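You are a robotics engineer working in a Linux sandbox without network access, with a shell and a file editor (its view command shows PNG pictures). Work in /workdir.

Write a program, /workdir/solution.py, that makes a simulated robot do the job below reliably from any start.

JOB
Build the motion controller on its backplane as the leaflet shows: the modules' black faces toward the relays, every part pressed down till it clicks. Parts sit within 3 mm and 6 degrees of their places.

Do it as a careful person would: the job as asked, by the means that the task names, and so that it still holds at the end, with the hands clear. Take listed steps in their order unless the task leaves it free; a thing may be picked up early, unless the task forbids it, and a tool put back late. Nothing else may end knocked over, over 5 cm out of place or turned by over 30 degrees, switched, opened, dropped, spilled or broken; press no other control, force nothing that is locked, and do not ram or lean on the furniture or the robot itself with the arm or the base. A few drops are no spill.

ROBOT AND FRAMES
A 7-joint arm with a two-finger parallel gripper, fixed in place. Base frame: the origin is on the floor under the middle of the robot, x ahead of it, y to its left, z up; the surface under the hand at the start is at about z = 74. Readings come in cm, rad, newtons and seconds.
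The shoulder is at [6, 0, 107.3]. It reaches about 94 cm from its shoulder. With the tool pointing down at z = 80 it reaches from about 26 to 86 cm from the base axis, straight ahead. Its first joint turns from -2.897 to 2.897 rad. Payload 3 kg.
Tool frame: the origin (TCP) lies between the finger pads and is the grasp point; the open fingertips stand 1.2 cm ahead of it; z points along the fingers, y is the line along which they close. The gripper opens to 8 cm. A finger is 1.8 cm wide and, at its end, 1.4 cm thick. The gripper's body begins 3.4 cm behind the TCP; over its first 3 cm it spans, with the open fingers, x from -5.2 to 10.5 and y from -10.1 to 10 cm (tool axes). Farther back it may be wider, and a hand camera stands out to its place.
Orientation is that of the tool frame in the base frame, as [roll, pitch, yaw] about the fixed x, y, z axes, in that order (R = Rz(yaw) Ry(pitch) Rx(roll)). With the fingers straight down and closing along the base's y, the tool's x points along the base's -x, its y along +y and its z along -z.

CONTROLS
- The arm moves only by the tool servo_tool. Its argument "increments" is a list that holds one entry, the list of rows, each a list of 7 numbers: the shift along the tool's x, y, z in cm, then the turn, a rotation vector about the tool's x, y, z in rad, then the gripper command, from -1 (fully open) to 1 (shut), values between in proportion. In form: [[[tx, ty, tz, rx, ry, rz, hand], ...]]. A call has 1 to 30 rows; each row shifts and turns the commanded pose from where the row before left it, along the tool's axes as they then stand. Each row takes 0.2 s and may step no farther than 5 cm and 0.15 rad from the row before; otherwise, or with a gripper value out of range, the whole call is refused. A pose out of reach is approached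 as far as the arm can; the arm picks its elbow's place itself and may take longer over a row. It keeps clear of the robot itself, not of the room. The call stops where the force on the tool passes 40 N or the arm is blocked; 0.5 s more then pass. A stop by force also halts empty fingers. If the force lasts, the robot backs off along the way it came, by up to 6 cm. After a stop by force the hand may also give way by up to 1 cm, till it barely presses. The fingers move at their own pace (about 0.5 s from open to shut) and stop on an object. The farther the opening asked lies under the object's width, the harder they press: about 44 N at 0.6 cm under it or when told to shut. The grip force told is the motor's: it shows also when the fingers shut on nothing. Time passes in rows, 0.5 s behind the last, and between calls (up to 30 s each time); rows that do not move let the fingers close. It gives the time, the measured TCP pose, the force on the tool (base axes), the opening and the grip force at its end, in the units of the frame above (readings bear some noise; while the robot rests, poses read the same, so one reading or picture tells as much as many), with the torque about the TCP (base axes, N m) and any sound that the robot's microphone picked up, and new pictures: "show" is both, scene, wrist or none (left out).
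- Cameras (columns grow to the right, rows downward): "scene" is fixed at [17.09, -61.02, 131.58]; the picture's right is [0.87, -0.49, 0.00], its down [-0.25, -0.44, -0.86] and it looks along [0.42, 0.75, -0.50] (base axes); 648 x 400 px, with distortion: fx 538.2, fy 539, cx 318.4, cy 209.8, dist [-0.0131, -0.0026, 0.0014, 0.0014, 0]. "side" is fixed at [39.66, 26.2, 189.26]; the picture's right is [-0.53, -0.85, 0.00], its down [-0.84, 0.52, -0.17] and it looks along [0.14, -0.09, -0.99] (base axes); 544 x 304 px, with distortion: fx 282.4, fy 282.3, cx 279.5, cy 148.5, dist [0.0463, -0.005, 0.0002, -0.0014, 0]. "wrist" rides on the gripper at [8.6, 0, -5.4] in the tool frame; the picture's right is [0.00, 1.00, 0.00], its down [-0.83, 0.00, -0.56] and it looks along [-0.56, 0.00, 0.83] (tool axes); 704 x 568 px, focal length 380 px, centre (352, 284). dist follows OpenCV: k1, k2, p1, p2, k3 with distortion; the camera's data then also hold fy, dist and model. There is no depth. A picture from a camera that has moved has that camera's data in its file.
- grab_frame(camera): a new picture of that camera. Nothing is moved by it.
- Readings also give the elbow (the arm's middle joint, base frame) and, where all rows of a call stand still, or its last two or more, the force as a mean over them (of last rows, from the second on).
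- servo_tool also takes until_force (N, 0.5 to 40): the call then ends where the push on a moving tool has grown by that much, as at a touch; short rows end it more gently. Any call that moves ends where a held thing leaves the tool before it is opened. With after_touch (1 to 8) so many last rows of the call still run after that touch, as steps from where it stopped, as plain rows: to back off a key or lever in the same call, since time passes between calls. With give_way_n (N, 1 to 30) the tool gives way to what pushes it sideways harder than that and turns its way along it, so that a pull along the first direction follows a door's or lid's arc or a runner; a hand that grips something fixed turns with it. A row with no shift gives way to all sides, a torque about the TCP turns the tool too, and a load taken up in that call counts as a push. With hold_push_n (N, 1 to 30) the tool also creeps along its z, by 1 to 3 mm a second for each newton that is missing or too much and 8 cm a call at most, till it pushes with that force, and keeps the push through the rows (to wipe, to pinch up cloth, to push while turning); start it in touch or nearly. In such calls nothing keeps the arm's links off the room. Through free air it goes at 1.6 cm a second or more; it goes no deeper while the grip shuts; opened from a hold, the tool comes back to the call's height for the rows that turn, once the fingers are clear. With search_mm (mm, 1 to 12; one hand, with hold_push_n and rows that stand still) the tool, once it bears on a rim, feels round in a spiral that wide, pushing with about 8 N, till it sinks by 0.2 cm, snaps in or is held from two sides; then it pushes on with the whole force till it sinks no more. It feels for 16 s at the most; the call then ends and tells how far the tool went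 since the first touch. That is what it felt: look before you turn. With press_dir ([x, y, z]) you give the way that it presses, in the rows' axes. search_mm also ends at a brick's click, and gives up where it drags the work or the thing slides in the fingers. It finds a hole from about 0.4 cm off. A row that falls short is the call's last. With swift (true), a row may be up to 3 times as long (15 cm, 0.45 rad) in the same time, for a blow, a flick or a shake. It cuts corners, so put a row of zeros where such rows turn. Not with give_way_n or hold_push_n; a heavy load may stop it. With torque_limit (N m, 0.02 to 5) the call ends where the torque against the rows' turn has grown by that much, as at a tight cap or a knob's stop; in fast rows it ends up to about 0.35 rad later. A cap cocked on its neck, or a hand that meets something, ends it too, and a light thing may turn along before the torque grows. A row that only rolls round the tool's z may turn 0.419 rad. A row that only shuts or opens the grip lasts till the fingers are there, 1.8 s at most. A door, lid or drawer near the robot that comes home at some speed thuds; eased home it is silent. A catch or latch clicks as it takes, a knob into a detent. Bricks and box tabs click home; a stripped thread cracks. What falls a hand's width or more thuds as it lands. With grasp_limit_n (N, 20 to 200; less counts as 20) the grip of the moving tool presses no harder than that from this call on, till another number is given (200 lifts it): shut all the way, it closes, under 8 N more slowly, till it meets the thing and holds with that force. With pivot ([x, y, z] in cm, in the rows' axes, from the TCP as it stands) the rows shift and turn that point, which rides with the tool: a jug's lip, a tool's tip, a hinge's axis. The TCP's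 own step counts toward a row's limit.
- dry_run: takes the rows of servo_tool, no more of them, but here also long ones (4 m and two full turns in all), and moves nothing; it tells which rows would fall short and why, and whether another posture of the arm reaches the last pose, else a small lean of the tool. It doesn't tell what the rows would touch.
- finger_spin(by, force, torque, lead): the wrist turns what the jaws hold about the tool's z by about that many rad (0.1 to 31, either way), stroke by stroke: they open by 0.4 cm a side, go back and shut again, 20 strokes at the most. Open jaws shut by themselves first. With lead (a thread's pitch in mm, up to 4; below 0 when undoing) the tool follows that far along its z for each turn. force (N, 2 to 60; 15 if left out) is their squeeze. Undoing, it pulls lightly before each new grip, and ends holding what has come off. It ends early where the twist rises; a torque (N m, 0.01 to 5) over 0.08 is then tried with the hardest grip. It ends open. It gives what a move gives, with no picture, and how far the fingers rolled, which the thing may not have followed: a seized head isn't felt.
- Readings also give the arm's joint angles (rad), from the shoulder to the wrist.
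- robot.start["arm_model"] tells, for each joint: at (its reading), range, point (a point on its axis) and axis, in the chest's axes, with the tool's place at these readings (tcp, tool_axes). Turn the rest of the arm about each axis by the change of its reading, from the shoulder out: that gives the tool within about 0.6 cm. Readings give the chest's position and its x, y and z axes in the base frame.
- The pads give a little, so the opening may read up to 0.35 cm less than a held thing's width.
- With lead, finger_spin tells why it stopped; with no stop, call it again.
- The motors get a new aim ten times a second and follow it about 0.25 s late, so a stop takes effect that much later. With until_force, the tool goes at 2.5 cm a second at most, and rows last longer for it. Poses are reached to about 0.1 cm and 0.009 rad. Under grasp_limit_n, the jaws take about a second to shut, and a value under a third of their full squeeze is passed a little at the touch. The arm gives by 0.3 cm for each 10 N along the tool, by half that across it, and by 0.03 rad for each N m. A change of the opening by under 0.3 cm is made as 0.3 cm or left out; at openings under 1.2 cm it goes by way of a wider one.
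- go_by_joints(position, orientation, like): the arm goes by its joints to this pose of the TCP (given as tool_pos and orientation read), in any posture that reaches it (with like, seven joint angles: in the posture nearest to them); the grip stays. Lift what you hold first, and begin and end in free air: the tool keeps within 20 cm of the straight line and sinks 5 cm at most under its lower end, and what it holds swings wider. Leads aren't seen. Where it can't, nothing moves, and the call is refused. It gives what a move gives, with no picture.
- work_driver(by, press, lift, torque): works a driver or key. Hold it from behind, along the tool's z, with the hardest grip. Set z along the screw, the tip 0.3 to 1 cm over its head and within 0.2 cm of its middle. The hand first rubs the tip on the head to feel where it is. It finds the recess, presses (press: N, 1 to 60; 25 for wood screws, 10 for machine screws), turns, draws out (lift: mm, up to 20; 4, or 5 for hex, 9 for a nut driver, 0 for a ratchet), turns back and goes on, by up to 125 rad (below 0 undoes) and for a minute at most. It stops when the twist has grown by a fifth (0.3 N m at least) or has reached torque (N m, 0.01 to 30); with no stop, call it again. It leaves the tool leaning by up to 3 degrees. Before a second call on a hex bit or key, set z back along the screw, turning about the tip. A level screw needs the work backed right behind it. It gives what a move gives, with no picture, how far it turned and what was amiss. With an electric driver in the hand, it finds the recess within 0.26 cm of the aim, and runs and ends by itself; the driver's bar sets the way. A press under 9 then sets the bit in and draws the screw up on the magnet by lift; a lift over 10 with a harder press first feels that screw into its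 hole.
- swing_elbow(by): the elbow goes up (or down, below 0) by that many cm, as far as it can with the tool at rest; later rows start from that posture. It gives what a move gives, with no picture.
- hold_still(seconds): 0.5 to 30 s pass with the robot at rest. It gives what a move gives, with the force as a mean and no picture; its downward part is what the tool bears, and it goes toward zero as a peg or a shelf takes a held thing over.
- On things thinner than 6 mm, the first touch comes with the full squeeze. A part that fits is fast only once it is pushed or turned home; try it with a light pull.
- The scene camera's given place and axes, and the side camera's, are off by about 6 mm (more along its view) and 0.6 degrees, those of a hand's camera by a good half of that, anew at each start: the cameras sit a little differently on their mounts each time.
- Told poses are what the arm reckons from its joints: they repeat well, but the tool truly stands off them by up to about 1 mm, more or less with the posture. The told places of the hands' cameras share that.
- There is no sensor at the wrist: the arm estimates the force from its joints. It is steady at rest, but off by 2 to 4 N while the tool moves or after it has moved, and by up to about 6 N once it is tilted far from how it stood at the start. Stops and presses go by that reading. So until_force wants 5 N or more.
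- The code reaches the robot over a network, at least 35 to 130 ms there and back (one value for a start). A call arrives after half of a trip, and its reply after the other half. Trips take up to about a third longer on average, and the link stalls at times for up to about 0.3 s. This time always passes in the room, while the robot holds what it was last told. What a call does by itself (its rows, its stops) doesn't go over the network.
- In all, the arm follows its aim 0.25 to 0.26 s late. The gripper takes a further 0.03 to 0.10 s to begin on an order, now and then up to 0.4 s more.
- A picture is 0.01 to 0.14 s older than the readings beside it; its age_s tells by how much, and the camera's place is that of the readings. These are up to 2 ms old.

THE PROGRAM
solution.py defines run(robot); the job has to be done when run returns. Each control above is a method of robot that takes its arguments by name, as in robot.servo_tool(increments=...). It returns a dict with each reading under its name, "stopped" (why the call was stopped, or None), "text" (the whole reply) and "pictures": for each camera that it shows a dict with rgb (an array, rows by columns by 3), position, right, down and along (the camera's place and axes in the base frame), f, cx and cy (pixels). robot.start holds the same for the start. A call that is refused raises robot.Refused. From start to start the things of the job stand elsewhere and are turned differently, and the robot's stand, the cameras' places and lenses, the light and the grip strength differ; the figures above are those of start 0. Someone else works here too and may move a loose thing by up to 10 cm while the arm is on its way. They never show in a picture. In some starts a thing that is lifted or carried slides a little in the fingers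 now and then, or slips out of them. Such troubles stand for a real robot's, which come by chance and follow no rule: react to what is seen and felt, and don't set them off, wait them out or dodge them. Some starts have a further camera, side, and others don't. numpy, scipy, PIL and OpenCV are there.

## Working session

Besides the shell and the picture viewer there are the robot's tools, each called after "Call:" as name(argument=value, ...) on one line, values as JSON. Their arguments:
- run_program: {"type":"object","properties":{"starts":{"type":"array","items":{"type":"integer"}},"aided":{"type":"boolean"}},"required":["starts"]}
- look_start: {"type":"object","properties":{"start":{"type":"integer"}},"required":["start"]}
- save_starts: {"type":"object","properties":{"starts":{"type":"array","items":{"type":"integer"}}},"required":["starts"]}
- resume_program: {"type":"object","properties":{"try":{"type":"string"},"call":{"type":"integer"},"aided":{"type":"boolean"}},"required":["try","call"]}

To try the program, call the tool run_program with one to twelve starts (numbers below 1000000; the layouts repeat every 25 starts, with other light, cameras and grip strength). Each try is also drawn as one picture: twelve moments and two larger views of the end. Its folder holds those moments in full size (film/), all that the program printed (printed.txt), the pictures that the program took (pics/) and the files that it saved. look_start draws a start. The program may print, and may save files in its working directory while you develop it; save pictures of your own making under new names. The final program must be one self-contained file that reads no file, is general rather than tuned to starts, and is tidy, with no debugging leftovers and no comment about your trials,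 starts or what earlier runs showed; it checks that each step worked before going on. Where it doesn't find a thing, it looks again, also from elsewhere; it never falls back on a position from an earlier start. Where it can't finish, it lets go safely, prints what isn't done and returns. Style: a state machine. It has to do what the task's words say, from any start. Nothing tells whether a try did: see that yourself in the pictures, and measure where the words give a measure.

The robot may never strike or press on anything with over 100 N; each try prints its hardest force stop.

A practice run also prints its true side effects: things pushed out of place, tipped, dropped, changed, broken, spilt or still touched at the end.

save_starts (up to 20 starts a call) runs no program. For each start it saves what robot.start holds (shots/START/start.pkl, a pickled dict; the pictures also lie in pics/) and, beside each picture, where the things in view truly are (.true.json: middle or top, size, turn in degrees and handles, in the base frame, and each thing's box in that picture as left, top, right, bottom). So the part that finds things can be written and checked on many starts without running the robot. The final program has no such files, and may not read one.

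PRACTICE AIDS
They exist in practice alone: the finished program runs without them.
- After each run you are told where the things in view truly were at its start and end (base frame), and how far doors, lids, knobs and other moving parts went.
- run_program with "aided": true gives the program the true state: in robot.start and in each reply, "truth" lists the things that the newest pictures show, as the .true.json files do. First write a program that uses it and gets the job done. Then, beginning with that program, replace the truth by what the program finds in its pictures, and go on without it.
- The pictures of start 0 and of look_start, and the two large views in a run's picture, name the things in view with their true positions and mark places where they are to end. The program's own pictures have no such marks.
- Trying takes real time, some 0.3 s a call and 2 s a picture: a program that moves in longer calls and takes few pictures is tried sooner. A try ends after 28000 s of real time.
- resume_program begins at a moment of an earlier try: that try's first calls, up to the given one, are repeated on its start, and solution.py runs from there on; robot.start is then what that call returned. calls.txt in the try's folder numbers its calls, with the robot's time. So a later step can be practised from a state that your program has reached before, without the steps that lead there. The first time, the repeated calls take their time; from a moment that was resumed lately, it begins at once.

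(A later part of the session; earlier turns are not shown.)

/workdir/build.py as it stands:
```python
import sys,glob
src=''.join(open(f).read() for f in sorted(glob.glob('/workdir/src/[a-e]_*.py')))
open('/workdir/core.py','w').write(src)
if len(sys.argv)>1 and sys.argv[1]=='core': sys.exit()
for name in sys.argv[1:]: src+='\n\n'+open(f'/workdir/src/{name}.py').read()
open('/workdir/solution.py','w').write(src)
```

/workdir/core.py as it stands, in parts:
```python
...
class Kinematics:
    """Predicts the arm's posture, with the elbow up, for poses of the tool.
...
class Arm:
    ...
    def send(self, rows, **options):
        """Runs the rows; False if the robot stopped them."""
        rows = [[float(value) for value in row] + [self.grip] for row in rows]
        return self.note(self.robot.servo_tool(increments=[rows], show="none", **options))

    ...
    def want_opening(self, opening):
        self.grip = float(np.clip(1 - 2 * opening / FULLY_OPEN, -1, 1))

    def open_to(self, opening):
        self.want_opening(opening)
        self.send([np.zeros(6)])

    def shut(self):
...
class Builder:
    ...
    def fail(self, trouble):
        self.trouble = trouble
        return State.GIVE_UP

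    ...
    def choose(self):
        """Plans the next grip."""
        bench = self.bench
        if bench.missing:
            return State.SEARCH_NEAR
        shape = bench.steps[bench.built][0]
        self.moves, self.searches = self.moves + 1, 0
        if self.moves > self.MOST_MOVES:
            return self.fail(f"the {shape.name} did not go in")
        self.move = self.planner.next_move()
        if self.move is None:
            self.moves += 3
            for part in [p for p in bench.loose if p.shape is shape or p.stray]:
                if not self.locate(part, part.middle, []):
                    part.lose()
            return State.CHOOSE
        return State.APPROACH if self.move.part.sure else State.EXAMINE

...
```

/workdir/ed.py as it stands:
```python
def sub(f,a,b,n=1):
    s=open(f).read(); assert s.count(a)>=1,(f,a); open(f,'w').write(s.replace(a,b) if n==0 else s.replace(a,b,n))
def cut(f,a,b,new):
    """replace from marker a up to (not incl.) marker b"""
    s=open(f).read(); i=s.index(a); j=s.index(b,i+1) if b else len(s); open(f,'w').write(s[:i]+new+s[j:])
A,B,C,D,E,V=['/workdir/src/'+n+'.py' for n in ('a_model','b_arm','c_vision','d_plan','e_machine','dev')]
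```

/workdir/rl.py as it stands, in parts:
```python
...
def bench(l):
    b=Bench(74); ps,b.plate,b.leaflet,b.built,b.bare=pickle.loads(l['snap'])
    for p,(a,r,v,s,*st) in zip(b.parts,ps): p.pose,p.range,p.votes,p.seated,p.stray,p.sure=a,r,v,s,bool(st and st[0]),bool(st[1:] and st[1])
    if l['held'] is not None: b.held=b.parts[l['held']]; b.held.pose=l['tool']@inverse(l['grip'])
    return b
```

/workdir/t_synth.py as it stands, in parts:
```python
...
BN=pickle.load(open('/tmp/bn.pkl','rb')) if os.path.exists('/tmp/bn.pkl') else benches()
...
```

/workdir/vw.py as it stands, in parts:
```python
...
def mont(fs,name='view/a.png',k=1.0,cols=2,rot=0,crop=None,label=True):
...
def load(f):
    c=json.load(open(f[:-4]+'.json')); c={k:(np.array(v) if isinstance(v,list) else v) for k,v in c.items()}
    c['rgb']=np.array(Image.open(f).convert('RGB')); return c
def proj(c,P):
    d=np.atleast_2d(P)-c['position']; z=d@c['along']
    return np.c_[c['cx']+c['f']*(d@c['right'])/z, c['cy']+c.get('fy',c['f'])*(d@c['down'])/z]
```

View /workdir/runs/022_start126/film.png

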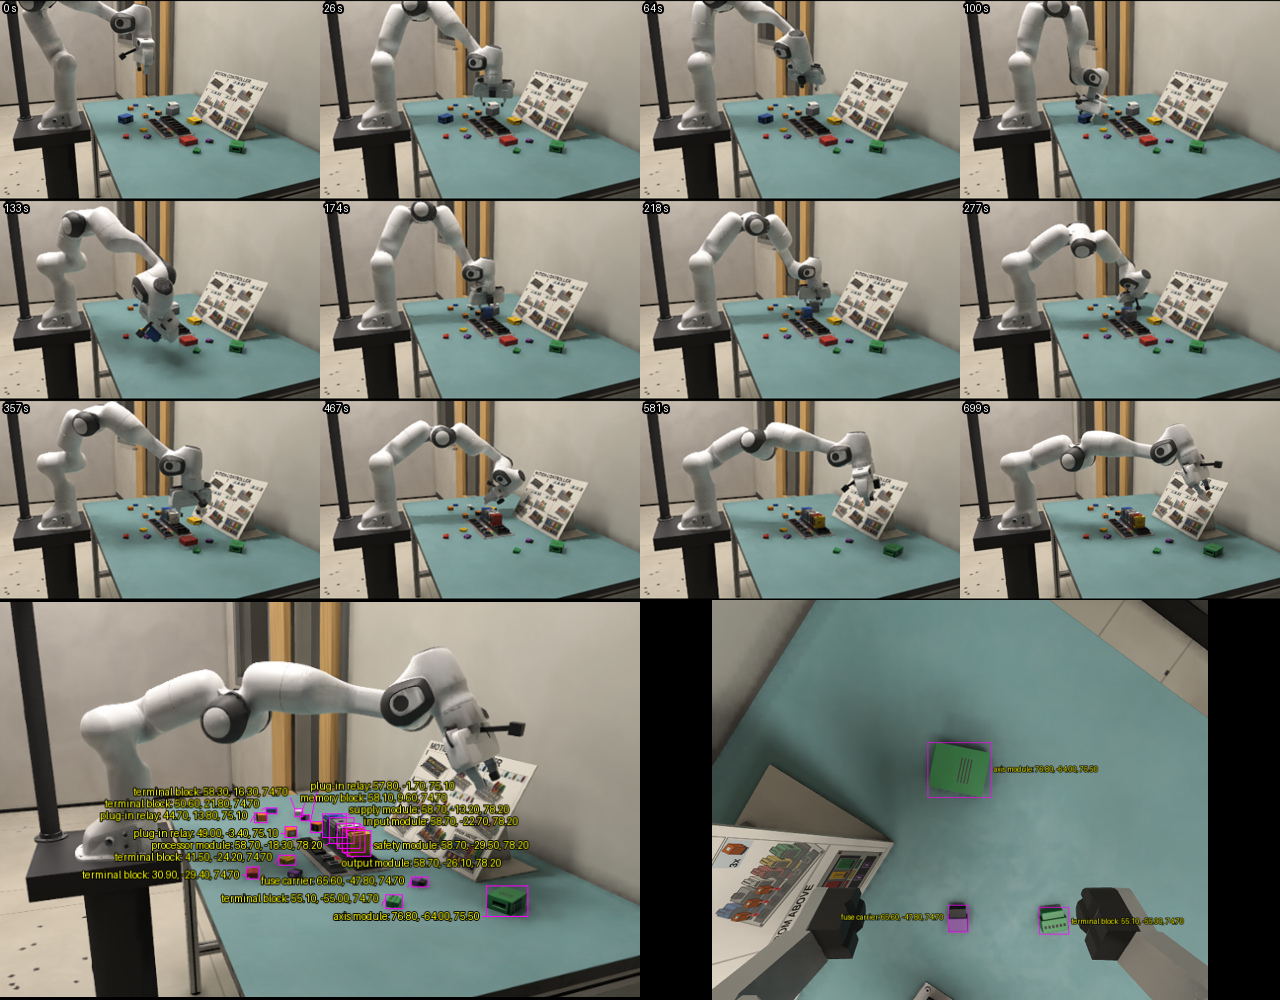

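```bash
cd /workdir; sed -n 222,250p runs/022_start126/calls.txt | tr '\n' ';'; echo; ls runs/022_start126/pics | grep png | sed -n 55,70p | tr '\n' ' '; cat rl.py | head -60; cat vw.py
```

```text
222 472.3 s servo_tool;223 473.8 s servo_tool;224 480.4 s servo_tool;225 484.4 s servo_tool;226 487.1 s servo_tool;227 488.1 s servo_tool;228 489.6 s servo_tool;229 492.0 s servo_tool;230 492.1 s grab_frame;231 493.3 s servo_tool;232 496.1 s servo_tool;233 496.9 s servo_tool;234 497.7 s servo_tool;235 499.2 s servo_tool;236 504.0 s servo_tool;237 507.6 s servo_tool;238 508.4 s servo_tool;239 509.1 s servo_tool;240 512.1 s servo_tool;241 518.6 s servo_tool;242 519.6 s servo_tool;243 521.0 s servo_tool;244 521.1 s grab_frame;245 527.9 s servo_tool;246 528.0 s grab_frame;247 531.1 s servo_tool;248 531.2 s grab_frame;249 537.8 s servo_tool;250 539.1 s servo_tool;
284_wrist.png 286_wrist.png 288_wrist.png 291_wrist.png 293_wrist.png 296_wrist.png 298_wrist.png 300_wrist.png 302_wrist.png 304_wrist.png 306_wrist.png 309_wrist.png 311_wrist.png 313_wrist.png 315_wrist.png 317_wrist.png """replay helpers for dev logs"""
from t_find import *
from vw import load
import glob
np.set_printoptions(precision=2,suppress=True,linewidth=170)
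def getlog(run):
    run=glob.glob(f'/workdir/runs/{run}*')[0]
    L=pickle.load(open(run+'/log.pkl','rb')); fs=sorted(glob.glob(run+'/pics/*_wrist.png'),key=lambda f:int(f.split('/')[-1].split('_')[0]))[-len(L):]
    for l,f in zip(L,fs): l['file']=f
    return L
def view(l,mount=None):
    T=l['tool']; p=load(l['file']); v=View(p,T@(l['mount'] if mount is None else mount),l['tint'],T,finger_boxes(l['width']).grown(.25).at(T)); v.rgb=np.asarray(p['rgb']); return v
def bench(l):
    b=Bench(74); ps,b.plate,b.leaflet,b.built,b.bare=pickle.loads(l['snap'])
    for p,(a,r,v,s,*st) in zip(b.parts,ps): p.pose,p.range,p.votes,p.seated,p.stray,p.sure=a,r,v,s,bool(st and st[0]),bool(st[1:] and st[1])
    if l['held'] is not None: b.held=b.parts[l['held']]; b.held.pose=l['tool']@inverse(l['grip'])
    return b
from PIL import Image, ImageDraw
import glob, json, numpy as np
def mont(fs,name='view/a.png',k=1.0,cols=2,rot=0,crop=None,label=True):
    ims=[(Image.open(f) if isinstance(f,str) else Image.fromarray(f)).convert('RGB') for f in fs]
    if crop: ims=[im.crop(crop) for im in ims]
    ims=[im.rotate(rot) for im in ims]
    w,h=int(max(i.width for i in ims)*k),int(max(i.height for i in ims)*k)
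    M=Image.new('RGB',(w*cols,h*((len(ims)+cols-1)//cols)))
    for i,im in enumerate(ims):
        im=im.resize((int(im.width*k),int(im.height*k)),Image.LANCZOS)
        if label and isinstance(fs[i],str): ImageDraw.Draw(im).text((3,3),fs[i].split('/')[-1],fill='red')
        M.paste(im,((i%cols)*w,(i//cols)*h))
    M.save(name)
def load(f):
    c=json.load(open(f[:-4]+'.json')); c={k:(np.array(v) if isinstance(v,list) else v) for k,v in c.items()}
    c['rgb']=np.array(Image.open(f).convert('RGB')); return c
def proj(c,P):
    d=np.atleast_2d(P)-c['position']; z=d@c['along']
    return np.c_[c['cx']+c['f']*(d@c['right'])/z, c['cy']+c.get('fy',c['f'])*(d@c['down'])/z]
```

```bash
cd /workdir; cat > /tmp/m.py <<'E'
from vw import *
fs=sorted(glob.glob('runs/022_start126/pics/*_wrist.png'),key=lambda f:int(f.split('/')[-1].split('_')[0]))
fs=[f for f in fs if 244<=int(f.split('/')[-1].split('_')[0])<=262]
for f in fs:
    c=load(f); print(f[-13:],c['position'].round(1),c['along'].round(2),proj(c,[[72.6,-58.5,75.5],[76.8,-64,75.5]]).round().tolist())
mont(fs,k=.5,cols=4)
E
./py /tmp/m.py
```

```text
245_wrist.png [ 64.6 -22.9  88.1] [ 0.32  0.06 -0.94] [[-775.0, 199.0], [-864.0, 290.0]]
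256_wrist.png [67.   4.1 90.8] [-0.13  0.22 -0.97] [[-672595.0, 1512477.0], [5819.0, -13861.0]]
```

View /workdir/view/a.png

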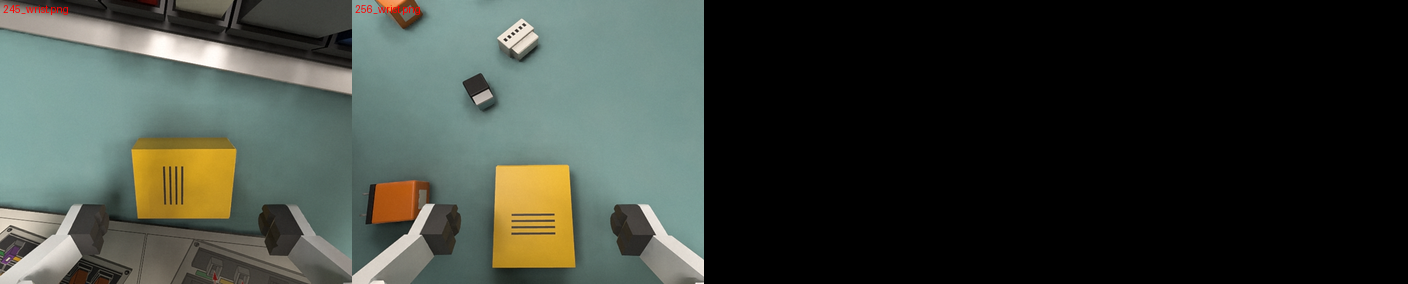

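```bash
cd /workdir; sed -i 's/244<=/277<=/; s/<=262/<=300/' /tmp/m.py; ./py /tmp/m.py; grep -c grab runs/022_start126/calls.txt; grep grab runs/022_start126/calls.txt | awk '{print NR":"$1"@"$2}' | sed -n 45,62p | tr '\n' ' '; ls runs/022_start126/pics/*png | xargs -n1 basename | sed -n 48,66p | tr '\n' ' '
```

```text
284_wrist.png [ 58.6 -38.1  90.3] [ 0.    0.57 -0.82] [[-7295.0, -13502.0], [3233.0, 4994.0]]
286_wrist.png [ 67.9 -41.5  95. ] [ 0.23 -0.72 -0.66] [[343.0, 238.0], [374.0, 298.0]]
288_wrist.png [ 59.1 -53.6  91.3] [ 0.72 -0.24 -0.65] [[345.0, 238.0], [289.0, 302.0]]
291_wrist.png [ 71.9 -57.6  96.7] [-0.01  0.07 -1.  ] [[341.0, 239.0], [274.0, 130.0]]
293_wrist.png [ 74.6 -60.4  90.4] [ 0.07 -0.07 -0.99] [[352.0, 395.0], [378.0, 220.0]]
296_wrist.png [ 62.  -48.8  98.8] [ 0.55 -0.53 -0.65] [[358.0, 162.0], [344.0, 236.0]]
298_wrist.png [ 53.2 -54.9 103.1] [ 0.71 -0.25 -0.65] [[386.0, 189.0], [343.0, 239.0]]
300_wrist.png [ 75.5 -63.2 101.7] [-0.04  0.06 -1.  ] [[348.0, 335.0], [344.0, 235.0]]
86
45:199@429.2 46:201@433.0 47:203@437.4 48:206@443.0 49:208@449.0 50:218@466.8 51:230@492.1 52:244@521.1 53:246@528.0 54:248@531.2 55:251@539.2 56:253@543.7 57:255@550.2 58:257@552.5 59:259@557.7 60:261@565.6 61:263@567.9 62:265@573.1 235_wrist.png 237_wrist.png 239_wrist.png 243_wrist.png 245_wrist.png 256_wrist.png 269_wrist.png 284_wrist.png 286_wrist.png 288_wrist.png 291_wrist.png 293_wrist.png 296_wrist.png 298_wrist.png 300_wrist.png 302_wrist.png 304_wrist.png 306_wrist.png 309_wrist.png 
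```

View /workdir/view/a.png

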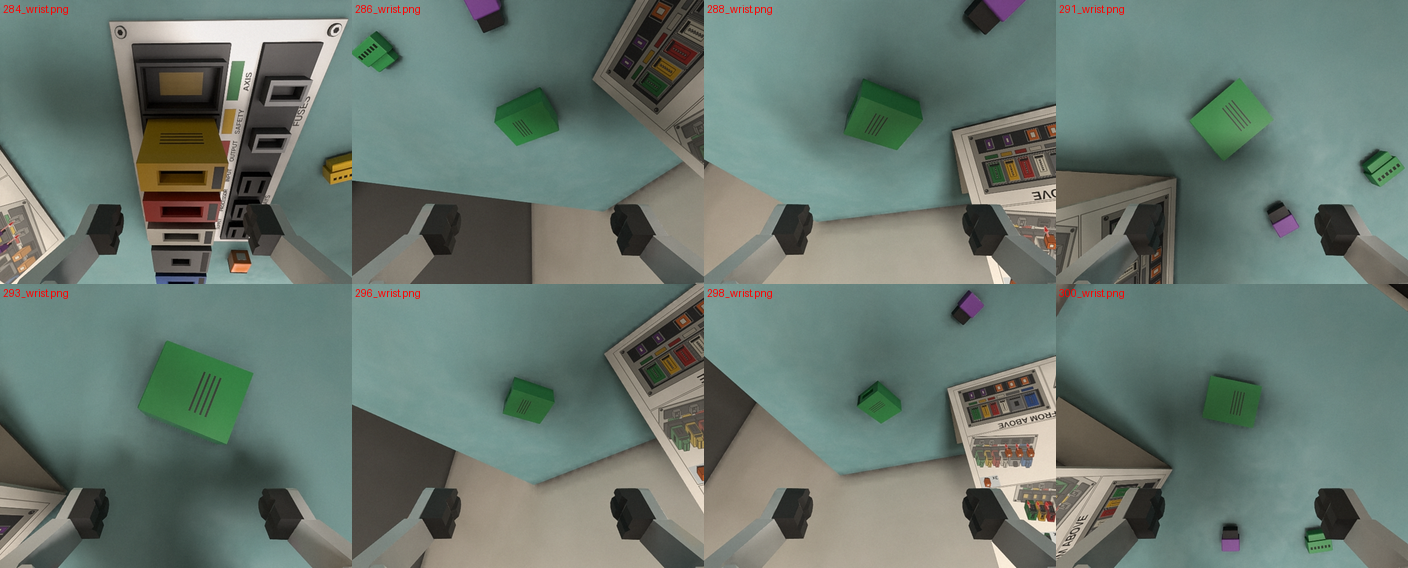

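```bash
cd /workdir; export OMP_NUM_THREADS=1 OPENBLAS_NUM_THREADS=1; cat > /tmp/r.py <<'E'
from t_synth import *
import json
for k in range(25):
    S=pickle.load(open(f'shots/{k}/start.pkl','rb')); K=Kinematics(S)
    b=bench(dict(snap=BN[k],held=None))
    d=sorted([(np.linalg.norm(p.middle-K.shoulder),np.linalg.norm((p.middle-K.shoulder)[:2]),i,p.shape.name[:8]) for i,p in enumerate(b.parts) if p.pose is not None and not p.seated])[::-1]
    print(k,K.shoulder.round(1),' '.join('%s(%d) %.0f/%.0f'%(n,i,a,r) for a,r,i,n in d[:3]))
E
./py /tmp/r.py
```

```text
0 [  6.   -0.  107.3] memory b(7) 94/88 input mo(2) 87/81 blue ter(6) 82/75
1 [  6.    0.  107.3] axis mod(5) 94/88 fuse car(16) 83/76 green te(11) 81/74
2 [  6.    0.  107.3] memory b(7) 84/77 input mo(2) 79/73 blue ter(6) 76/69
3 [  6.   -0.  107.3] relay(13) 82/76 fuse car(15) 82/75 relay(14) 81/74
4 [  6.    0.  107.3] input mo(2) 94/89 white te(8) 88/81 processo(1) 87/82
5 [  6.    0.  107.3] yellow t(10) 85/78 red term(9) 77/70 supply m(0) 77/70
6 [  6.    0.  107.3] green te(11) 92/86 fuse car(15) 84/78 safety m(4) 84/78
7 [  6.    0.  107.3] red term(9) 88/82 fuse car(15) 83/76 input mo(2) 82/76
8 [  6.    0.  107.3] fuse car(16) 92/86 fuse car(15) 87/80 safety m(4) 83/76
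9 [  6.    0.  107.3] green te(11) 90/84 red term(9) 86/79 axis mod(5) 81/75
10 [  6.    0.  107.3] fuse car(16) 92/86 axis mod(5) 92/86 green te(11) 85/78
11 [  6.   -0.  107.3] white te(8) 88/82 processo(1) 86/80 input mo(2) 79/72
12 [  6.    0.  107.3] processo(1) 91/85 relay(13) 85/79 memory b(7) 83/76
13 [  6.   -0.  107.3] blue ter(6) 88/81 output m(3) 84/78 memory b(7) 83/76
14 [  6.   -0.  107.3] fuse car(16) 86/79 red term(9) 76/68 white te(8) 75/68
15 [  6.    0.  107.3] safety m(4) 87/81 green te(11) 82/75 axis mod(5) 75/68
16 [  6.   -0.  107.3] yellow t(10) 90/84 axis mod(5) 85/79 green te(11) 84/77
17 [  6.   -0.  107.3] relay(13) 84/77 input mo(2) 79/72 red term(9) 78/71
18 [  6.   -0.  107.3] yellow t(10) 91/85 input mo(2) 90/85 relay(13) 90/84
19 [  6.   -0.  107.3] red term(9) 93/87 green te(11) 89/83 axis mod(5) 85/79
20 [  6.   -0.  107.3] relay(12) 84/78 yellow t(10) 78/71 processo(1) 78/71
21 [  6.   -0.  107.3] relay(14) 88/82 output m(3) 85/78 relay(13) 81/75
22 [  6.    0.  107.3] white te(8) 90/84 processo(1) 90/84 blue ter(6) 88/82
23 [  6.    0.  107.3] safety m(4) 87/81 output m(3) 83/77 fuse car(16) 79/71
24 [  6.    0.  107.3] blue ter(6) 88/82 fuse car(15) 84/77 supply m(0) 80/74
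```

Call:
save_starts(starts=[126])

```text
shots/126: start.pkl, pics/000_scene.true.json, pics/000_wrist.true.json, pics/000_side.true.json
```

```bash
cd /workdir; for d in runs/021*; do echo "$(basename $d) pull $(grep -c PULL $d/printed.txt) snaps $(grep -c 'snap' $d/printed.txt) moved $(grep -c 'APPROACH -> CHOOSE' $d/printed.txt) rec $(grep -c -- '-> RECOVER' $d/printed.txt) stops $(grep -c 'passed its limit' $d/printed.txt)"; done; grep -h -B4 -A3 'passed its limit' runs/021*/printed.txt | cut -c1-200 | head -60
```

```text
021_start112 pull 0 snaps 17 moved 1 rec 0 stops 0
021_start113 pull 0 snaps 17 moved 0 rec 3 stops 1
021_start114 pull 0 snaps 17 moved 0 rec 0 stops 1
021_start115 pull 0 snaps 17 moved 1 rec 5 stops 1
021_start116 pull 0 snaps 17 moved 0 rec 4 stops 0
021_start117 pull 0 snaps 17 moved 1 rec 0 stops 1
021_start118 pull 0 snaps 17 moved 0 rec 1 stops 0
021_start119 pull 1 snaps 17 moved 1 rec 1 stops 1
021_start120 pull 0 snaps 17 moved 1 rec 0 stops 0
021_start121 pull 0 snaps 17 moved 1 rec 0 stops 0
021_start122 pull 0 snaps 17 moved 1 rec 7 stops 0
021_start123 pull 0 snaps 17 moved 0 rec 7 stops 0
    c215 {'until_force': 9} [59.55, -35.94, 79.18] F [1.5, -1.2, 1.8] w 7.76   
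[3] t=491 c=217 GRASP -> ALIGN (0.0s)
    c219 {'until_force': 7} [58.78, 8.91, 81.84] F [1.4, 0.5, -0.2] w 5.35   
[3] t=501 c=221 ALIGN -> PRESS (0.0s)
    c222 {'until_force': 7} [58.6, 8.88, 81.16] F [0.5, 0.0, 0.6] w 5.35   stopped in row 6: the force on the tool passed its limit at 40 N (the readings are from after the stop); the c
    c223 {'hold_push_n': 30, 'search_mm': 3} [58.63, 8.92, 80.0] F [-0.3, -0.9, 0.9] w 5.36 snap [-0.02, 0.03, -0.11] stopped in row 5: it sank and bears again, or is held from two sides; the commande
[3] t=511 c=224 PRESS -> VERIFY (0.0s)
    pic 49 VERIFY
--
    c72 {'until_force': 7} [58.69, 11.64, 81.92] F [-2.2, 0.4, 0.7] w 5.39   
[0] t=167 c=74 ALIGN -> PRESS (0.0s)
    c75 {'until_force': 7} [58.72, 11.72, 80.14] F [-2.1, -0.9, 2.7] w 5.39   stopped in row 11: the force on the tool changed by as much as was asked; the commanded pose now lies on the r
    c76 {'hold_push_n': 30, 'search_mm': 3} [58.68, 11.68, 80.0] F [0.4, -0.6, 0.9] w 5.39 snap [-0.05, -0.05, -0.14] stopped in row 5: it sank and bears again, or is held from two sides; the commande
    c77 {} [58.63, 11.67, 80.02] F [0.7, -0.6, 0.4] w 5.98   stopped in row 1: the force on the tool passed its limit at 40 N (the readings are from after the stop); the c
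[0] t=177 c=77 PRESS -> VERIFY (0.0s)
    pic 21 VERIFY
    SEATCHECK ok supply module 1 colour 0.98 edges 0.92 off 0.04 marks 0.33 -0.01
--
[0] t=222 c=110 GRASP -> ALIGN (0.0s)
    c112 {'until_force': 7} [58.71, -13.25, 81.79] F [0.5, -0.7, -1.7] w 5.4   
[0] t=231 c=114 ALIGN -> PRESS (0.0s)
    c115 {'until_force': 7} [58.65, -13.2, 80.11] F [2.3, -0.8, -0.9] w 5.4   stopped in row 11: the force on the tool changed by as much as was asked; the commanded pose now lies on the r
    c116 {'hold_push_n': 30, 'search_mm': 3} [58.65, -13.17, 80.01] F [-2.1, 2.0, -1.4] w 5.4 snap [-0.01, 0.03, -0.1] stopped in row 5: the force on the tool passed its limit at 40 N (the readings ar
[0] t=242 c=117 PRESS -> VERIFY (0.0s)
    pic 32 VERIFY
    SEATCHECK ok supply module 1 colour 0.93 edges 0.97 off 0.02 marks 0.27 -0.03
--
[1] t=255 c=120 GRASP -> ALIGN (0.0s)
    c122 {'until_force': 7} [63.7, 11.68, 81.94] F [0.2, -1.2, -0.6] w 5.38   
[1] t=264 c=122 ALIGN -> PRESS (0.0s)
    c123 {'until_force': 7} [63.73, 11.64, 81.19] F [0.2, -2.4, -0.6] w 5.38   stopped in row 7: the force on the tool changed by as much as was asked; the commanded pose now lies on the ro
    c124 {'hold_push_n': 30, 'search_mm': 3} [63.69, 11.68, 80.12] F [1.6, -1.3, -1.4] w 5.4 snap [-0.04, 0.03, -0.12] stopped in row 5: the force on the tool passed its limit at 40 N (the readings ar
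[1] t=273 c=125 PRESS -> VERIFY (0.0s)
    pic 32 VERIFY
    SEATCHECK ok processor module 1 colour 1.00 edges 0.92 off 0.04 marks 0.47 -0.03
--
[4] t=424 c=201 APPROACH -> GRASP (0.6s)
    c203 {'until_force': 9} [76.49, 12.75, 75.38] F [0.6, -0.4, -0.4] w 7.97   
[4] t=432 c=206 GRASP -> SET_DOWN (0.0s)
    c208 {'until_force': 5} [68.97, 6.72, 75.35] F [1.4, 0.4, 1.3] w 5.38   
    c209 {} [68.89, 6.76, 75.2] F [0.8, 1.2, 0.2] w 7.78   stopped in row 1: the force on the tool passed its limit at 40 N (the readings are from after the stop); the c
[4] t=437 c=209 SET_DOWN -> CHOOSE (0.0s)
[4] t=437 c=209 CHOOSE -> APPROACH (0.5s)
  MOVE safety module turn [68.94  6.68 75.16] [1. 0. 0.] tilt 49 roll -0 skew 0 open 7.8 merit 1.09 -> [68.94  6.68 73.96]
```

View /workdir/runs/022_start134/film.png

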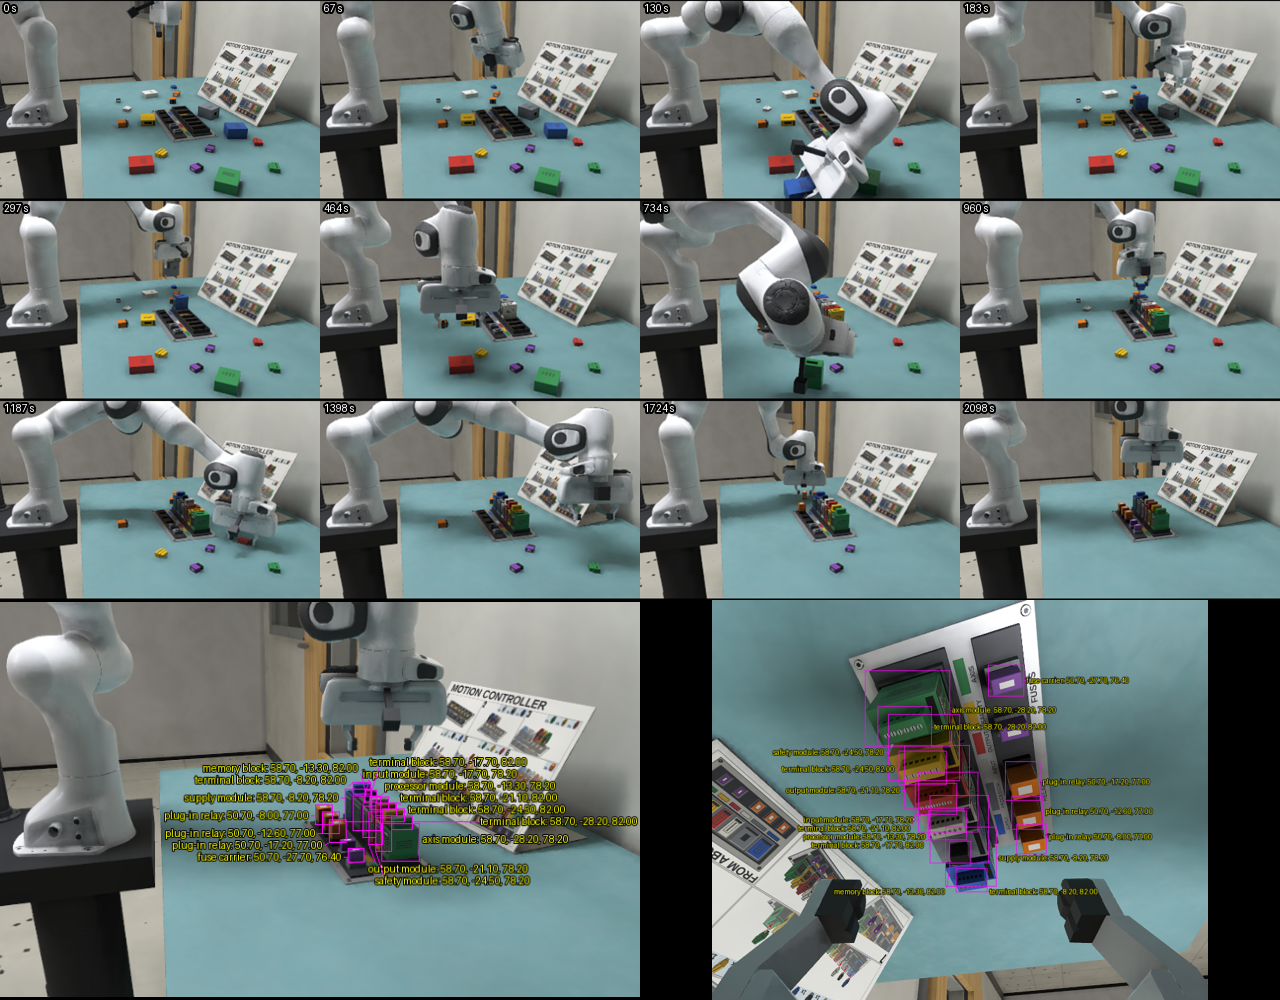

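```bash
cd /workdir; export OMP_NUM_THREADS=1 OPENBLAS_NUM_THREADS=1; for d in runs/021* runs/016* runs/012* runs/018*; do grep -B6 -A8 'APPROACH -> CHOOSE' $d/printed.txt | grep "MOVE\|APPROACH -> CHOOSE" | cut -c1-75 | head -4 | sed "s|^|$(basename $d | cut -c1-12) |"; done | head -70
cat > /tmp/r.py <<'E'
from t_synth import *
rng=np.random.default_rng(0); D=[]
for k in range(25):
    b=bench(dict(snap=BN[k],held=None)); sh=np.array([6,0,107.3])
    for p in b.parts:
        if p.pose is None or p.seated: continue
        a=rng.uniform(0,7,400); r=rng.uniform(5,10,400)
        D.append((max(p.shape.size)>5,np.linalg.norm(p.middle+np.c_[r*np.cos(a),r*np.sin(a),0*a]-sh,axis=1)))
for big in (True,False):
    d=np.concatenate([x for b,x in D if b==big]); print(big,[(t,round((d>t).mean()*100,2)) for t in (94,95,96,97,98,99,100,102)])
E
./py /tmp/r.py
```

```text
021_start112   MOVE fuse carrier shift [50.48  7.62 74.71] [1. 0. 0.] tilt 30 roll 0 ske
021_start112 [3] t=394 c=176 APPROACH -> CHOOSE (0.5s)
021_start112   MOVE output module shift [73.9  13.68 75.21] [1. 0. 0.] tilt 0 roll -0 sk
021_start115   MOVE supply module shift [ 70.42 -29.19  75.85] [1. 0. 0.] tilt -0 roll -
021_start115 [0] t=96 c=42 APPROACH -> CHOOSE (0.4s)
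021_start117   MOVE supply module turn [71.17 34.93 75.94] [1. 0. 0.] tilt 43 roll 0 ske
021_start117 [0] t=106 c=44 APPROACH -> CHOOSE (0.4s)
021_start119   MOVE fuse carrier SEAT [67.53 13.75 75.51] [0. 0. 1.] tilt 0 roll 0 skew 
021_start119 [16] t=1610 c=795 APPROACH -> CHOOSE (0.1s)
021_start119   MOVE fuse carrier shift [64.64 14.66 74.66] [-1. -0. -0.] tilt -0 roll -0
021_start120   MOVE fuse carrier turn [41.   -9.64 74.7 ] [1. 0. 0.] tilt 51 roll 0 skew
021_start120 [15] t=1546 c=724 APPROACH -> CHOOSE (0.2s)
021_start120   MOVE fuse carrier turn [40.96 -9.58 74.7 ] [1. 0. 0.] tilt 53 roll 0 skew
021_start121   MOVE blue terminal block shift [36.23 34.15 74.7 ] [1. 0. 0.] tilt 15 rol
021_start121 [6] t=684 c=307 APPROACH -> CHOOSE (0.3s)
021_start121   MOVE blue terminal block turn [41.18 30.09 74.7 ] [1. 0. 0.] tilt 51 roll
021_start122   MOVE relay shift [47.51 68.79 75.15] [1. 0. 0.] tilt 0 roll -0 skew 0 ope
021_start122 [0] t=106 c=42 APPROACH -> CHOOSE (0.3s)
021_start122   MOVE relay shift [47.56 68.85 75.15] [1. 0. 0.] tilt -15 roll -0 skew 0 o
016_start20   MOVE fuse carrier turn [41.01 -9.66 74.73] [1. 0. 0.] tilt 51 roll 0 skew
016_start20 [15] t=2030 c=943 APPROACH -> CHOOSE (0.2s)
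016_start20   MOVE fuse carrier turn [41.02 -9.62 74.73] [1. 0. 0.] tilt 53 roll 0 skew
016_start24   MOVE fuse carrier turn [ 52.74 -34.89  74.72] [1. 0. 0.] tilt 45 roll 0 s
016_start24 [16] t=2424 c=1121 APPROACH -> CHOOSE (0.1s)
016_start24   MOVE fuse carrier shift [ 52.64 -34.91  74.72] [1. 0. 0.] tilt 0 roll -0 
012_start27   MOVE processor module shift [50.92 45.   76.27] [-1. -0. -0.] tilt 0 skew
012_start27 [1] t=165 c=77 APPROACH -> CHOOSE (0.4s)
012_start27   MOVE processor module shift [50.2  43.4  76.27] [-1. -0. -0.] tilt -0 ske
012_start27   MOVE processor module turn [49.62 41.87 76.27] [-1. -0. -0.] tilt 47 skew
012_start28   MOVE supply module SEAT [33.49 58.   77.34] [0. 0. 1.] tilt 0 skew 0 open
012_start28 [0] t=129 c=60 APPROACH -> CHOOSE (0.6s)
012_start28   MOVE supply module SEAT [33.63 58.06 77.34] [0. 0. 1.] tilt 0 skew 0 open
012_start28   MOVE relay turn [33.76 48.02 75.09] [1. 0. 0.] tilt 51 skew 0 open 5.1 me
012_start29   MOVE supply module SEAT [27.45 60.02 77.4 ] [0. 0. 1.] tilt 0 skew 0 open
012_start29 [0] t=141 c=64 APPROACH -> CHOOSE (0.7s)
012_start29   MOVE supply module SEAT [27.33 60.05 77.4 ] [0. 0. 1.] tilt 0 skew 0 open
012_start29   MOVE memory block SEAT [29.45 60.02 75.43] [0. 0. 1.] tilt 0 skew 0 open 
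012_start31   MOVE input module SEAT [-14.03  50.49  77.28] [0. 0. 1.] tilt 0 skew 0 op
012_start31 [2] t=215 c=104 APPROACH -> CHOOSE (0.4s)
012_start31   MOVE input module SEAT [-14.01  50.53  77.28] [0. 0. 1.] tilt -0 skew 0 o
012_start31   MOVE relay SEAT [35.97 42.47 75.98] [0. 0. 1.] tilt 0 skew 0 open 4.5 mer
012_start33   MOVE green terminal block turn [ 58.62 -55.17  74.55] [1. 0. 0.] tilt 51 
012_start33 [11] t=1056 c=530 APPROACH -> CHOOSE (0.4s)
012_start33   MOVE green terminal block turn [ 58.53 -55.21  74.55] [1. 0. 0.] tilt 49 
012_start33   MOVE relay SEAT [65.52 20.97 75.9 ] [0. 0. 1.] tilt 0 skew 0 open 4.5 mer
012_start34   MOVE processor module turn [61.35 34.66 76.65] [-0. -1. -0.] tilt 47 skew
012_start34 [1] t=171 c=87 APPROACH -> CHOOSE (0.5s)
012_start34   MOVE processor module turn [55.83 31.74 76.15] [1. 0. 0.] tilt 47 skew 0 
012_start34   MOVE memory block SEAT [55.47 17.97 75.33] [0. 0. 1.] tilt 0 skew 0 open 
012_start35   MOVE relay turn [ 41.39 -32.99  75.02] [1. 0. 0.] tilt 51 skew 0 open 5.1
012_start35 [14] t=1050 c=542 APPROACH -> CHOOSE (0.2s)
012_start35   MOVE relay turn [ 41.64 -33.31  75.32] [0. 1. 0.] tilt 51 skew 0 open 4.5
012_start36   MOVE relay shift [66.95 21.79 75.13] [1. 0. 0.] tilt -0 skew -24 open 5.4
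012_start36 [0] t=65 c=26 APPROACH -> CHOOSE (0.5s)
012_start36   MOVE supply module turn [38.83 20.04 75.93] [-1. -0. -0.] tilt 47 skew 0 
012_start36   MOVE supply module SEAT [41.49 35.99 77.38] [0. 0. 1.] tilt 0 skew 0 open
012_start37   MOVE axis module turn [ 54.48 -11.01  75.47] [1. 0. 0.] tilt 51 skew 0 op
012_start37 [5] t=469 c=226 APPROACH -> CHOOSE (0.2s)
012_start37   MOVE axis module shift [59.86 -2.49 75.47] [1. 0. 0.] tilt 15 skew 0 open
012_start37   MOVE relay turn [56.5  40.99 75.07] [1. 0. 0.] tilt 51 skew 0 open 5.1 me
012_start38   MOVE supply module shift [58.46 29.87 75.88] [1. 0. 0.] tilt -0 skew 0 op
012_start38 [0] t=62 c=25 APPROACH -> CHOOSE (0.7s)
012_start38   MOVE supply module shift [64.02 33.97 75.88] [1. 0. 0.] tilt 0 skew 0 ope
012_start38   MOVE supply module SEAT [43.5  51.98 77.33] [0. 0. 1.] tilt 0 skew 0 open
True [(94, np.float64(2.31)), (95, np.float64(1.75)), (96, np.float64(1.35)), (97, np.float64(1.04)), (98, np.float64(0.75)), (99, np.float64(0.51)), (100, np.float64(0.29)), (102, np.float64(0.06))]
False [(94, np.float64(2.24)), (95, np.float64(1.68)), (96, np.float64(1.19)), (97, np.float64(0.8)), (98, np.float64(0.52)), (99, np.float64(0.29)), (100, np.float64(0.17)), (102, np.float64(0.02))]
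```

```bash
cd /workdir; export OMP_NUM_THREADS=1 OPENBLAS_NUM_THREADS=1; cat > /tmp/e3.py <<'E'
from ed import *
sub(E,'''            return self.fail(f"the {shape.name} did not go in")
''','''            return self.fail(f"the {shape.name} did not go in" if self.move else f"the {shape.name} is out of reach")
''')
sub(B,'''        self.want_opening(opening)
        self.send([np.zeros(6)])
''','''        """Moves the fingers alone, and once more if a stop has halted them."""
        self.want_opening(opening)
        if not self.send([np.zeros(6)]):
            self.send([np.zeros(6)])
''')
E
./py /tmp/e3.py; echo "QUIT_AT = 1" > src/quit.py; python3 build.py quit dev
```

```text
(no output)
```

Call:
run_program(starts=[126,128], aided=true)

```text
start 126: the program ran to its end; ended at 242 s after 113 calls; force stops 0; side effects: none; picture: runs/024_start126/film.png
truly, at the start (base frame, cm): supply module middle [36.5, -7.1, 75.9], turned 27.0 degrees; processor module middle [66.6, -3.1, 76.2], turned -154.0 degrees; input module middle [73.7, 12.1, 75.2], turned -92.0 degrees; output module middle [56.0, -45.2, 75.2], turned -174.0 degrees; safety module middle [71.6, -21.5, 75.2], turned 101.0 degrees; axis module middle [72.6, -58.5, 75.5], turned 46.0 degrees; terminal block middle [50.6, 21.8, 74.7], turned 66.0 degrees; memory block middle [58.1, 9.6, 74.7], turned -30.0 degrees; terminal block middle [58.3, 16.3, 74.7], turned -15.0 degrees; terminal block middle [30.9, -29.4, 74.7], turned 163.0 degrees; terminal block middle [41.5, -24.2, 74.7], turned -67.0 degrees; terminal block middle [55.1, -55.0, 74.7], turned -45.0 degrees; plug-in relay middle [44.7, 13.8, 75.1], turned -13.0 degrees; plug-in relay middle [49.0,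 -3.4, 75.1], turned -92.0 degrees; plug-in relay middle [57.8, -1.7, 75.1], turned 35.0 degrees; fuse carrier middle [65.6, -47.8, 74.7], turned -53.0 degrees
truly, at the end (base frame, cm): supply module middle [58.7, -13.2, 78.2], turned -90.0 degrees; processor module middle [69.6, -0.9, 77.4], turned -100.0 degrees; input module middle [73.7, 12.1, 75.2], turned -92.0 degrees; output module middle [56.0, -45.2, 75.2], turned -174.0 degrees; safety module middle [71.6, -21.5, 75.2], turned 101.0 degrees; axis module middle [72.6, -58.5, 75.5], turned 46.0 degrees; terminal block middle [50.6, 21.8, 74.7], turned 66.0 degrees; memory block middle [58.1, 9.6, 74.7], turned -30.0 degrees; terminal block middle [58.3, 16.3, 74.7], turned -15.0 degrees; terminal block middle [30.9, -29.4, 74.7], turned 163.0 degrees; terminal block middle [41.5, -24.2, 74.7], turned -67.0 degrees; terminal block middle [55.1, -55.0, 74.7], turned -45.0 degrees; plug-in relay middle [44.7, 13.8, 75.1], turned -13.0 degrees; plug-in relay middle [49.0, -3.4, 75.1], turned -92.0 degrees; plug-in relay middle [57.8, -1.7, 75.1], turned 35.0 degrees; fuse carrier middle [65.6, -47.8, 74.7], turned -53.0 degrees
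Not done, since test. Still to be put in: processor module, input module, output module, safety module, axis module, blue terminal block, memory block, white terminal block, red terminal block, yellow terminal block, green terminal block, relay, relay, relay, fuse carrier, fuse carrier

start 128: the program ran to its end; ended at 265 s after 119 calls; force stops 0; side effects: ctl processor is still touched; picture: runs/024_start128/film.png
truly, at the start (base frame, cm): supply module middle [67.8, 41.0, 75.9], turned -80.0 degrees; processor module middle [48.9, 47.0, 76.2], turned 90.0 degrees; input module middle [28.3, 31.4, 75.2], turned 28.0 degrees; output module middle [68.7, -15.6, 75.2], turned -172.0 degrees; safety module middle [34.6, 8.0, 75.2], turned 175.0 degrees; axis module middle [48.9, -13.1, 75.5], turned 174.0 degrees; terminal block middle [38.8, 18.2, 74.7], turned -5.0 degrees; memory block middle [66.3, 22.0, 74.7], turned -86.0 degrees; terminal block middle [42.5, 51.6, 74.7], turned 171.0 degrees; terminal block middle [74.3, -2.8, 74.7], turned -17.0 degrees; terminal block middle [64.1, 2.6, 74.7], turned -100.0 degrees; terminal block middle [61.2, -6.2, 74.7], turned -53.0 degrees; plug-in relay middle [37.7, 39.0, 75.1], turned -41.0 degrees; plug-in relay middle [40.5, 65.5, 75.1], turned -126.0 degrees; plug-in relay middle [59.4, 53.8, 75.1], turned 23.0 degrees; fuse carrier middle [81.5, 3.2, 74.7], turned -171.0 degrees
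truly, at the end (base frame, cm): supply module middle [58.7, 31.8, 78.2], turned -90.0 degrees; processor module middle [51.4, 47.1, 85.3], turned 1.0 degrees; input module middle [28.3, 31.4, 75.2], turned 28.0 degrees; output module middle [68.7, -15.6, 75.2], turned -172.0 degrees; safety module middle [34.6, 8.0, 75.2], turned 175.0 degrees; axis module middle [48.9, -13.1, 75.5], turned 174.0 degrees; terminal block middle [38.8, 18.2, 74.7], turned -5.0 degrees; memory block middle [66.3, 22.0, 74.7], turned -86.0 degrees; terminal block middle [42.5, 51.6, 74.7], turned 171.0 degrees; terminal block middle [74.3, -2.8, 74.7], turned -17.0 degrees; terminal block middle [64.1, 2.6, 74.7], turned -100.0 degrees; terminal block middle [61.2, -6.2, 74.7], turned -53.0 degrees; plug-in relay middle [37.7, 39.0, 75.1], turned -41.0 degrees; plug-in relay middle [40.5, 65.5, 75.1], turned -126.0 degrees; plug-in relay middle [59.4, 53.8, 75.1], turned 23.0 degrees; fuse carrier middle [81.5, 3.2, 74.7], turned -171.0 degrees
Not done, since test. Still to be put in: processor module, input module, output module, safety module, axis module, blue terminal block, memory block, white terminal block, red terminal block, yellow terminal block, green terminal block, relay, relay, relay, fuse carrier, fuse carrier
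```

```bash
cd /workdir; tail -14 runs/024_start128/dev.txt | cut -c1-260; tail -7 runs/024_start128/calls.txt; tail -5 runs/024_start126/dev.txt | cut -c1-260;  tail -5 runs/024_start126/calls.txt
```

```text
[1] t=224 c=97 APPROACH -> GRASP (0.4s)
    c99 {'until_force': 9} [49.02, 45.6, 76.41] F [0.6, -0.7, -0.8] w 8.0   
[1] t=231 c=102 GRASP -> SET_DOWN (0.0s)
    c105 {'until_force': 5} [51.66, 46.02, 78.8] F [0.7, -0.6, -0.9] w 5.36   stopped in row 11: the force on the tool changed by as much as was asked; the commanded pose now lies on the r
[1] t=245 c=106 SET_DOWN -> CHOOSE (0.0s)
[1] t=245 c=106 CHOOSE -> APPROACH (0.2s)
  MOVE processor module SEAT [51.51 45.98 77.39] [0. 0. 1.] tilt 0 roll 0 skew 0 open 7.8 merit 1.82 -> [58.7  26.68 74.84]
    pic 31 APPROACH
[1] t=250 c=110 APPROACH -> GRASP (0.6s)
    c112 {'until_force': 9} [51.59, 46.06, 79.19] F [-0.7, 0.1, -0.6] w 7.76   
[1] t=258 c=115 GRASP -> ALIGN (0.0s)
    c117 {'until_force': 6} [51.47, 46.01, 79.27] F [-0.7, 0.4, 0.7] w 5.36   stopped in row 12: the force on the tool changed by as much as was asked; the commanded pose now lies on the r
[1] t=265 c=119 GIVE_UP -> DONE (0.0s)
RESULT built 1 test sim 265 real 138 MB 213
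113 255.3 s servo_tool
114 256.1 s servo_tool
115 257.6 s servo_tool
116 259.1 s servo_tool
117 262.1 s servo_tool
118 263.1 s servo_tool
119 264.9 s servo_tool
    c106 {'until_force': 9} [69.71, 1.02, 79.22] F [0.2, -0.5, 0.7] w 7.79   
[1] t=234 c=109 GRASP -> ALIGN (0.0s)
    c111 {'until_force': 6} [69.52, -0.97, 79.14] F [0.4, 0.4, 0.7] w 5.37   stopped in row 12: the force on the tool changed by as much as was asked; the commanded pose now lies on the r
[1] t=242 c=113 GIVE_UP -> DONE (0.0s)
RESULT built 1 test sim 242 real 127 MB 226
109 234.1 s servo_tool
110 235.8 s servo_tool
111 238.9 s servo_tool
112 239.9 s servo_tool
113 241.7 s servo_tool
```

View /workdir/runs/024_start128/film.png

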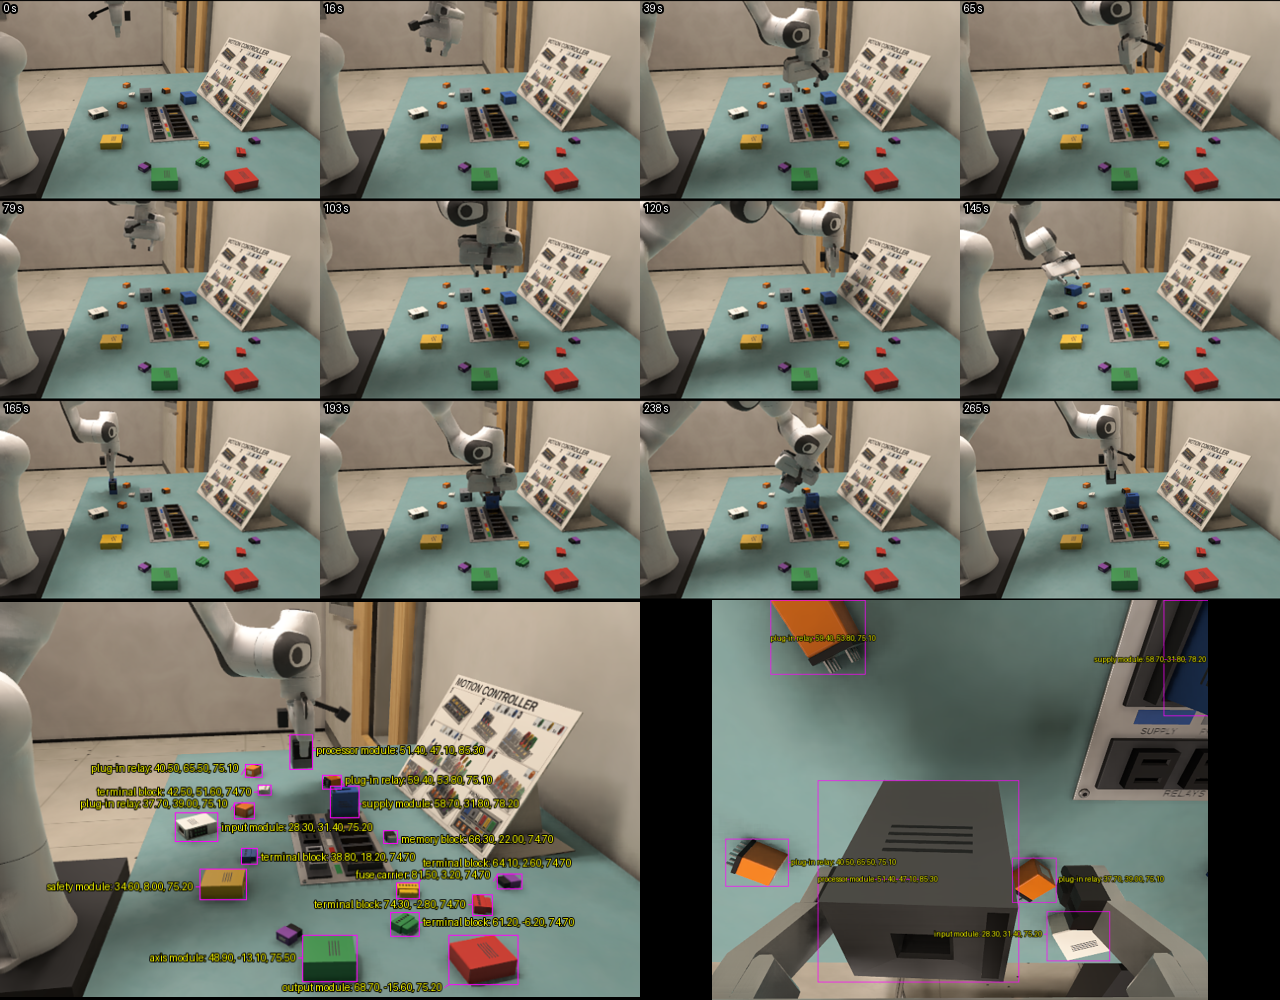

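```bash
cd /workdir; cat > solution.py <<'E'
import numpy as np
def run(robot):
    def tell(tag, r):
        t=[t for t in robot.grab_frame(camera='scene')['truth'] if 'processor' in t['name']]
        print(tag, r['tool_pos'], 'w', r['width'], 'ff', r['finger_force'], 'F', r['wrist_force'], r['stopped'], r.get('heard'), t and (t[0]['centre'], t[0].get('tilt')))
    def go(tag, dz, w, n=1):
        tell(tag, robot.servo_tool(increments=[[[0,0,-dz/n,0,0,0,1-w/4]]*n], show='none'))
    tell('start', robot.start)
    go('open',0,7.8); go('rise1',1.5,7.8); go('rise2',1.5,7.8); go('wait',0,7.8,10); go('open8',0,8); go('rise3',1.5,8)
E
```

```text
(no output)
```

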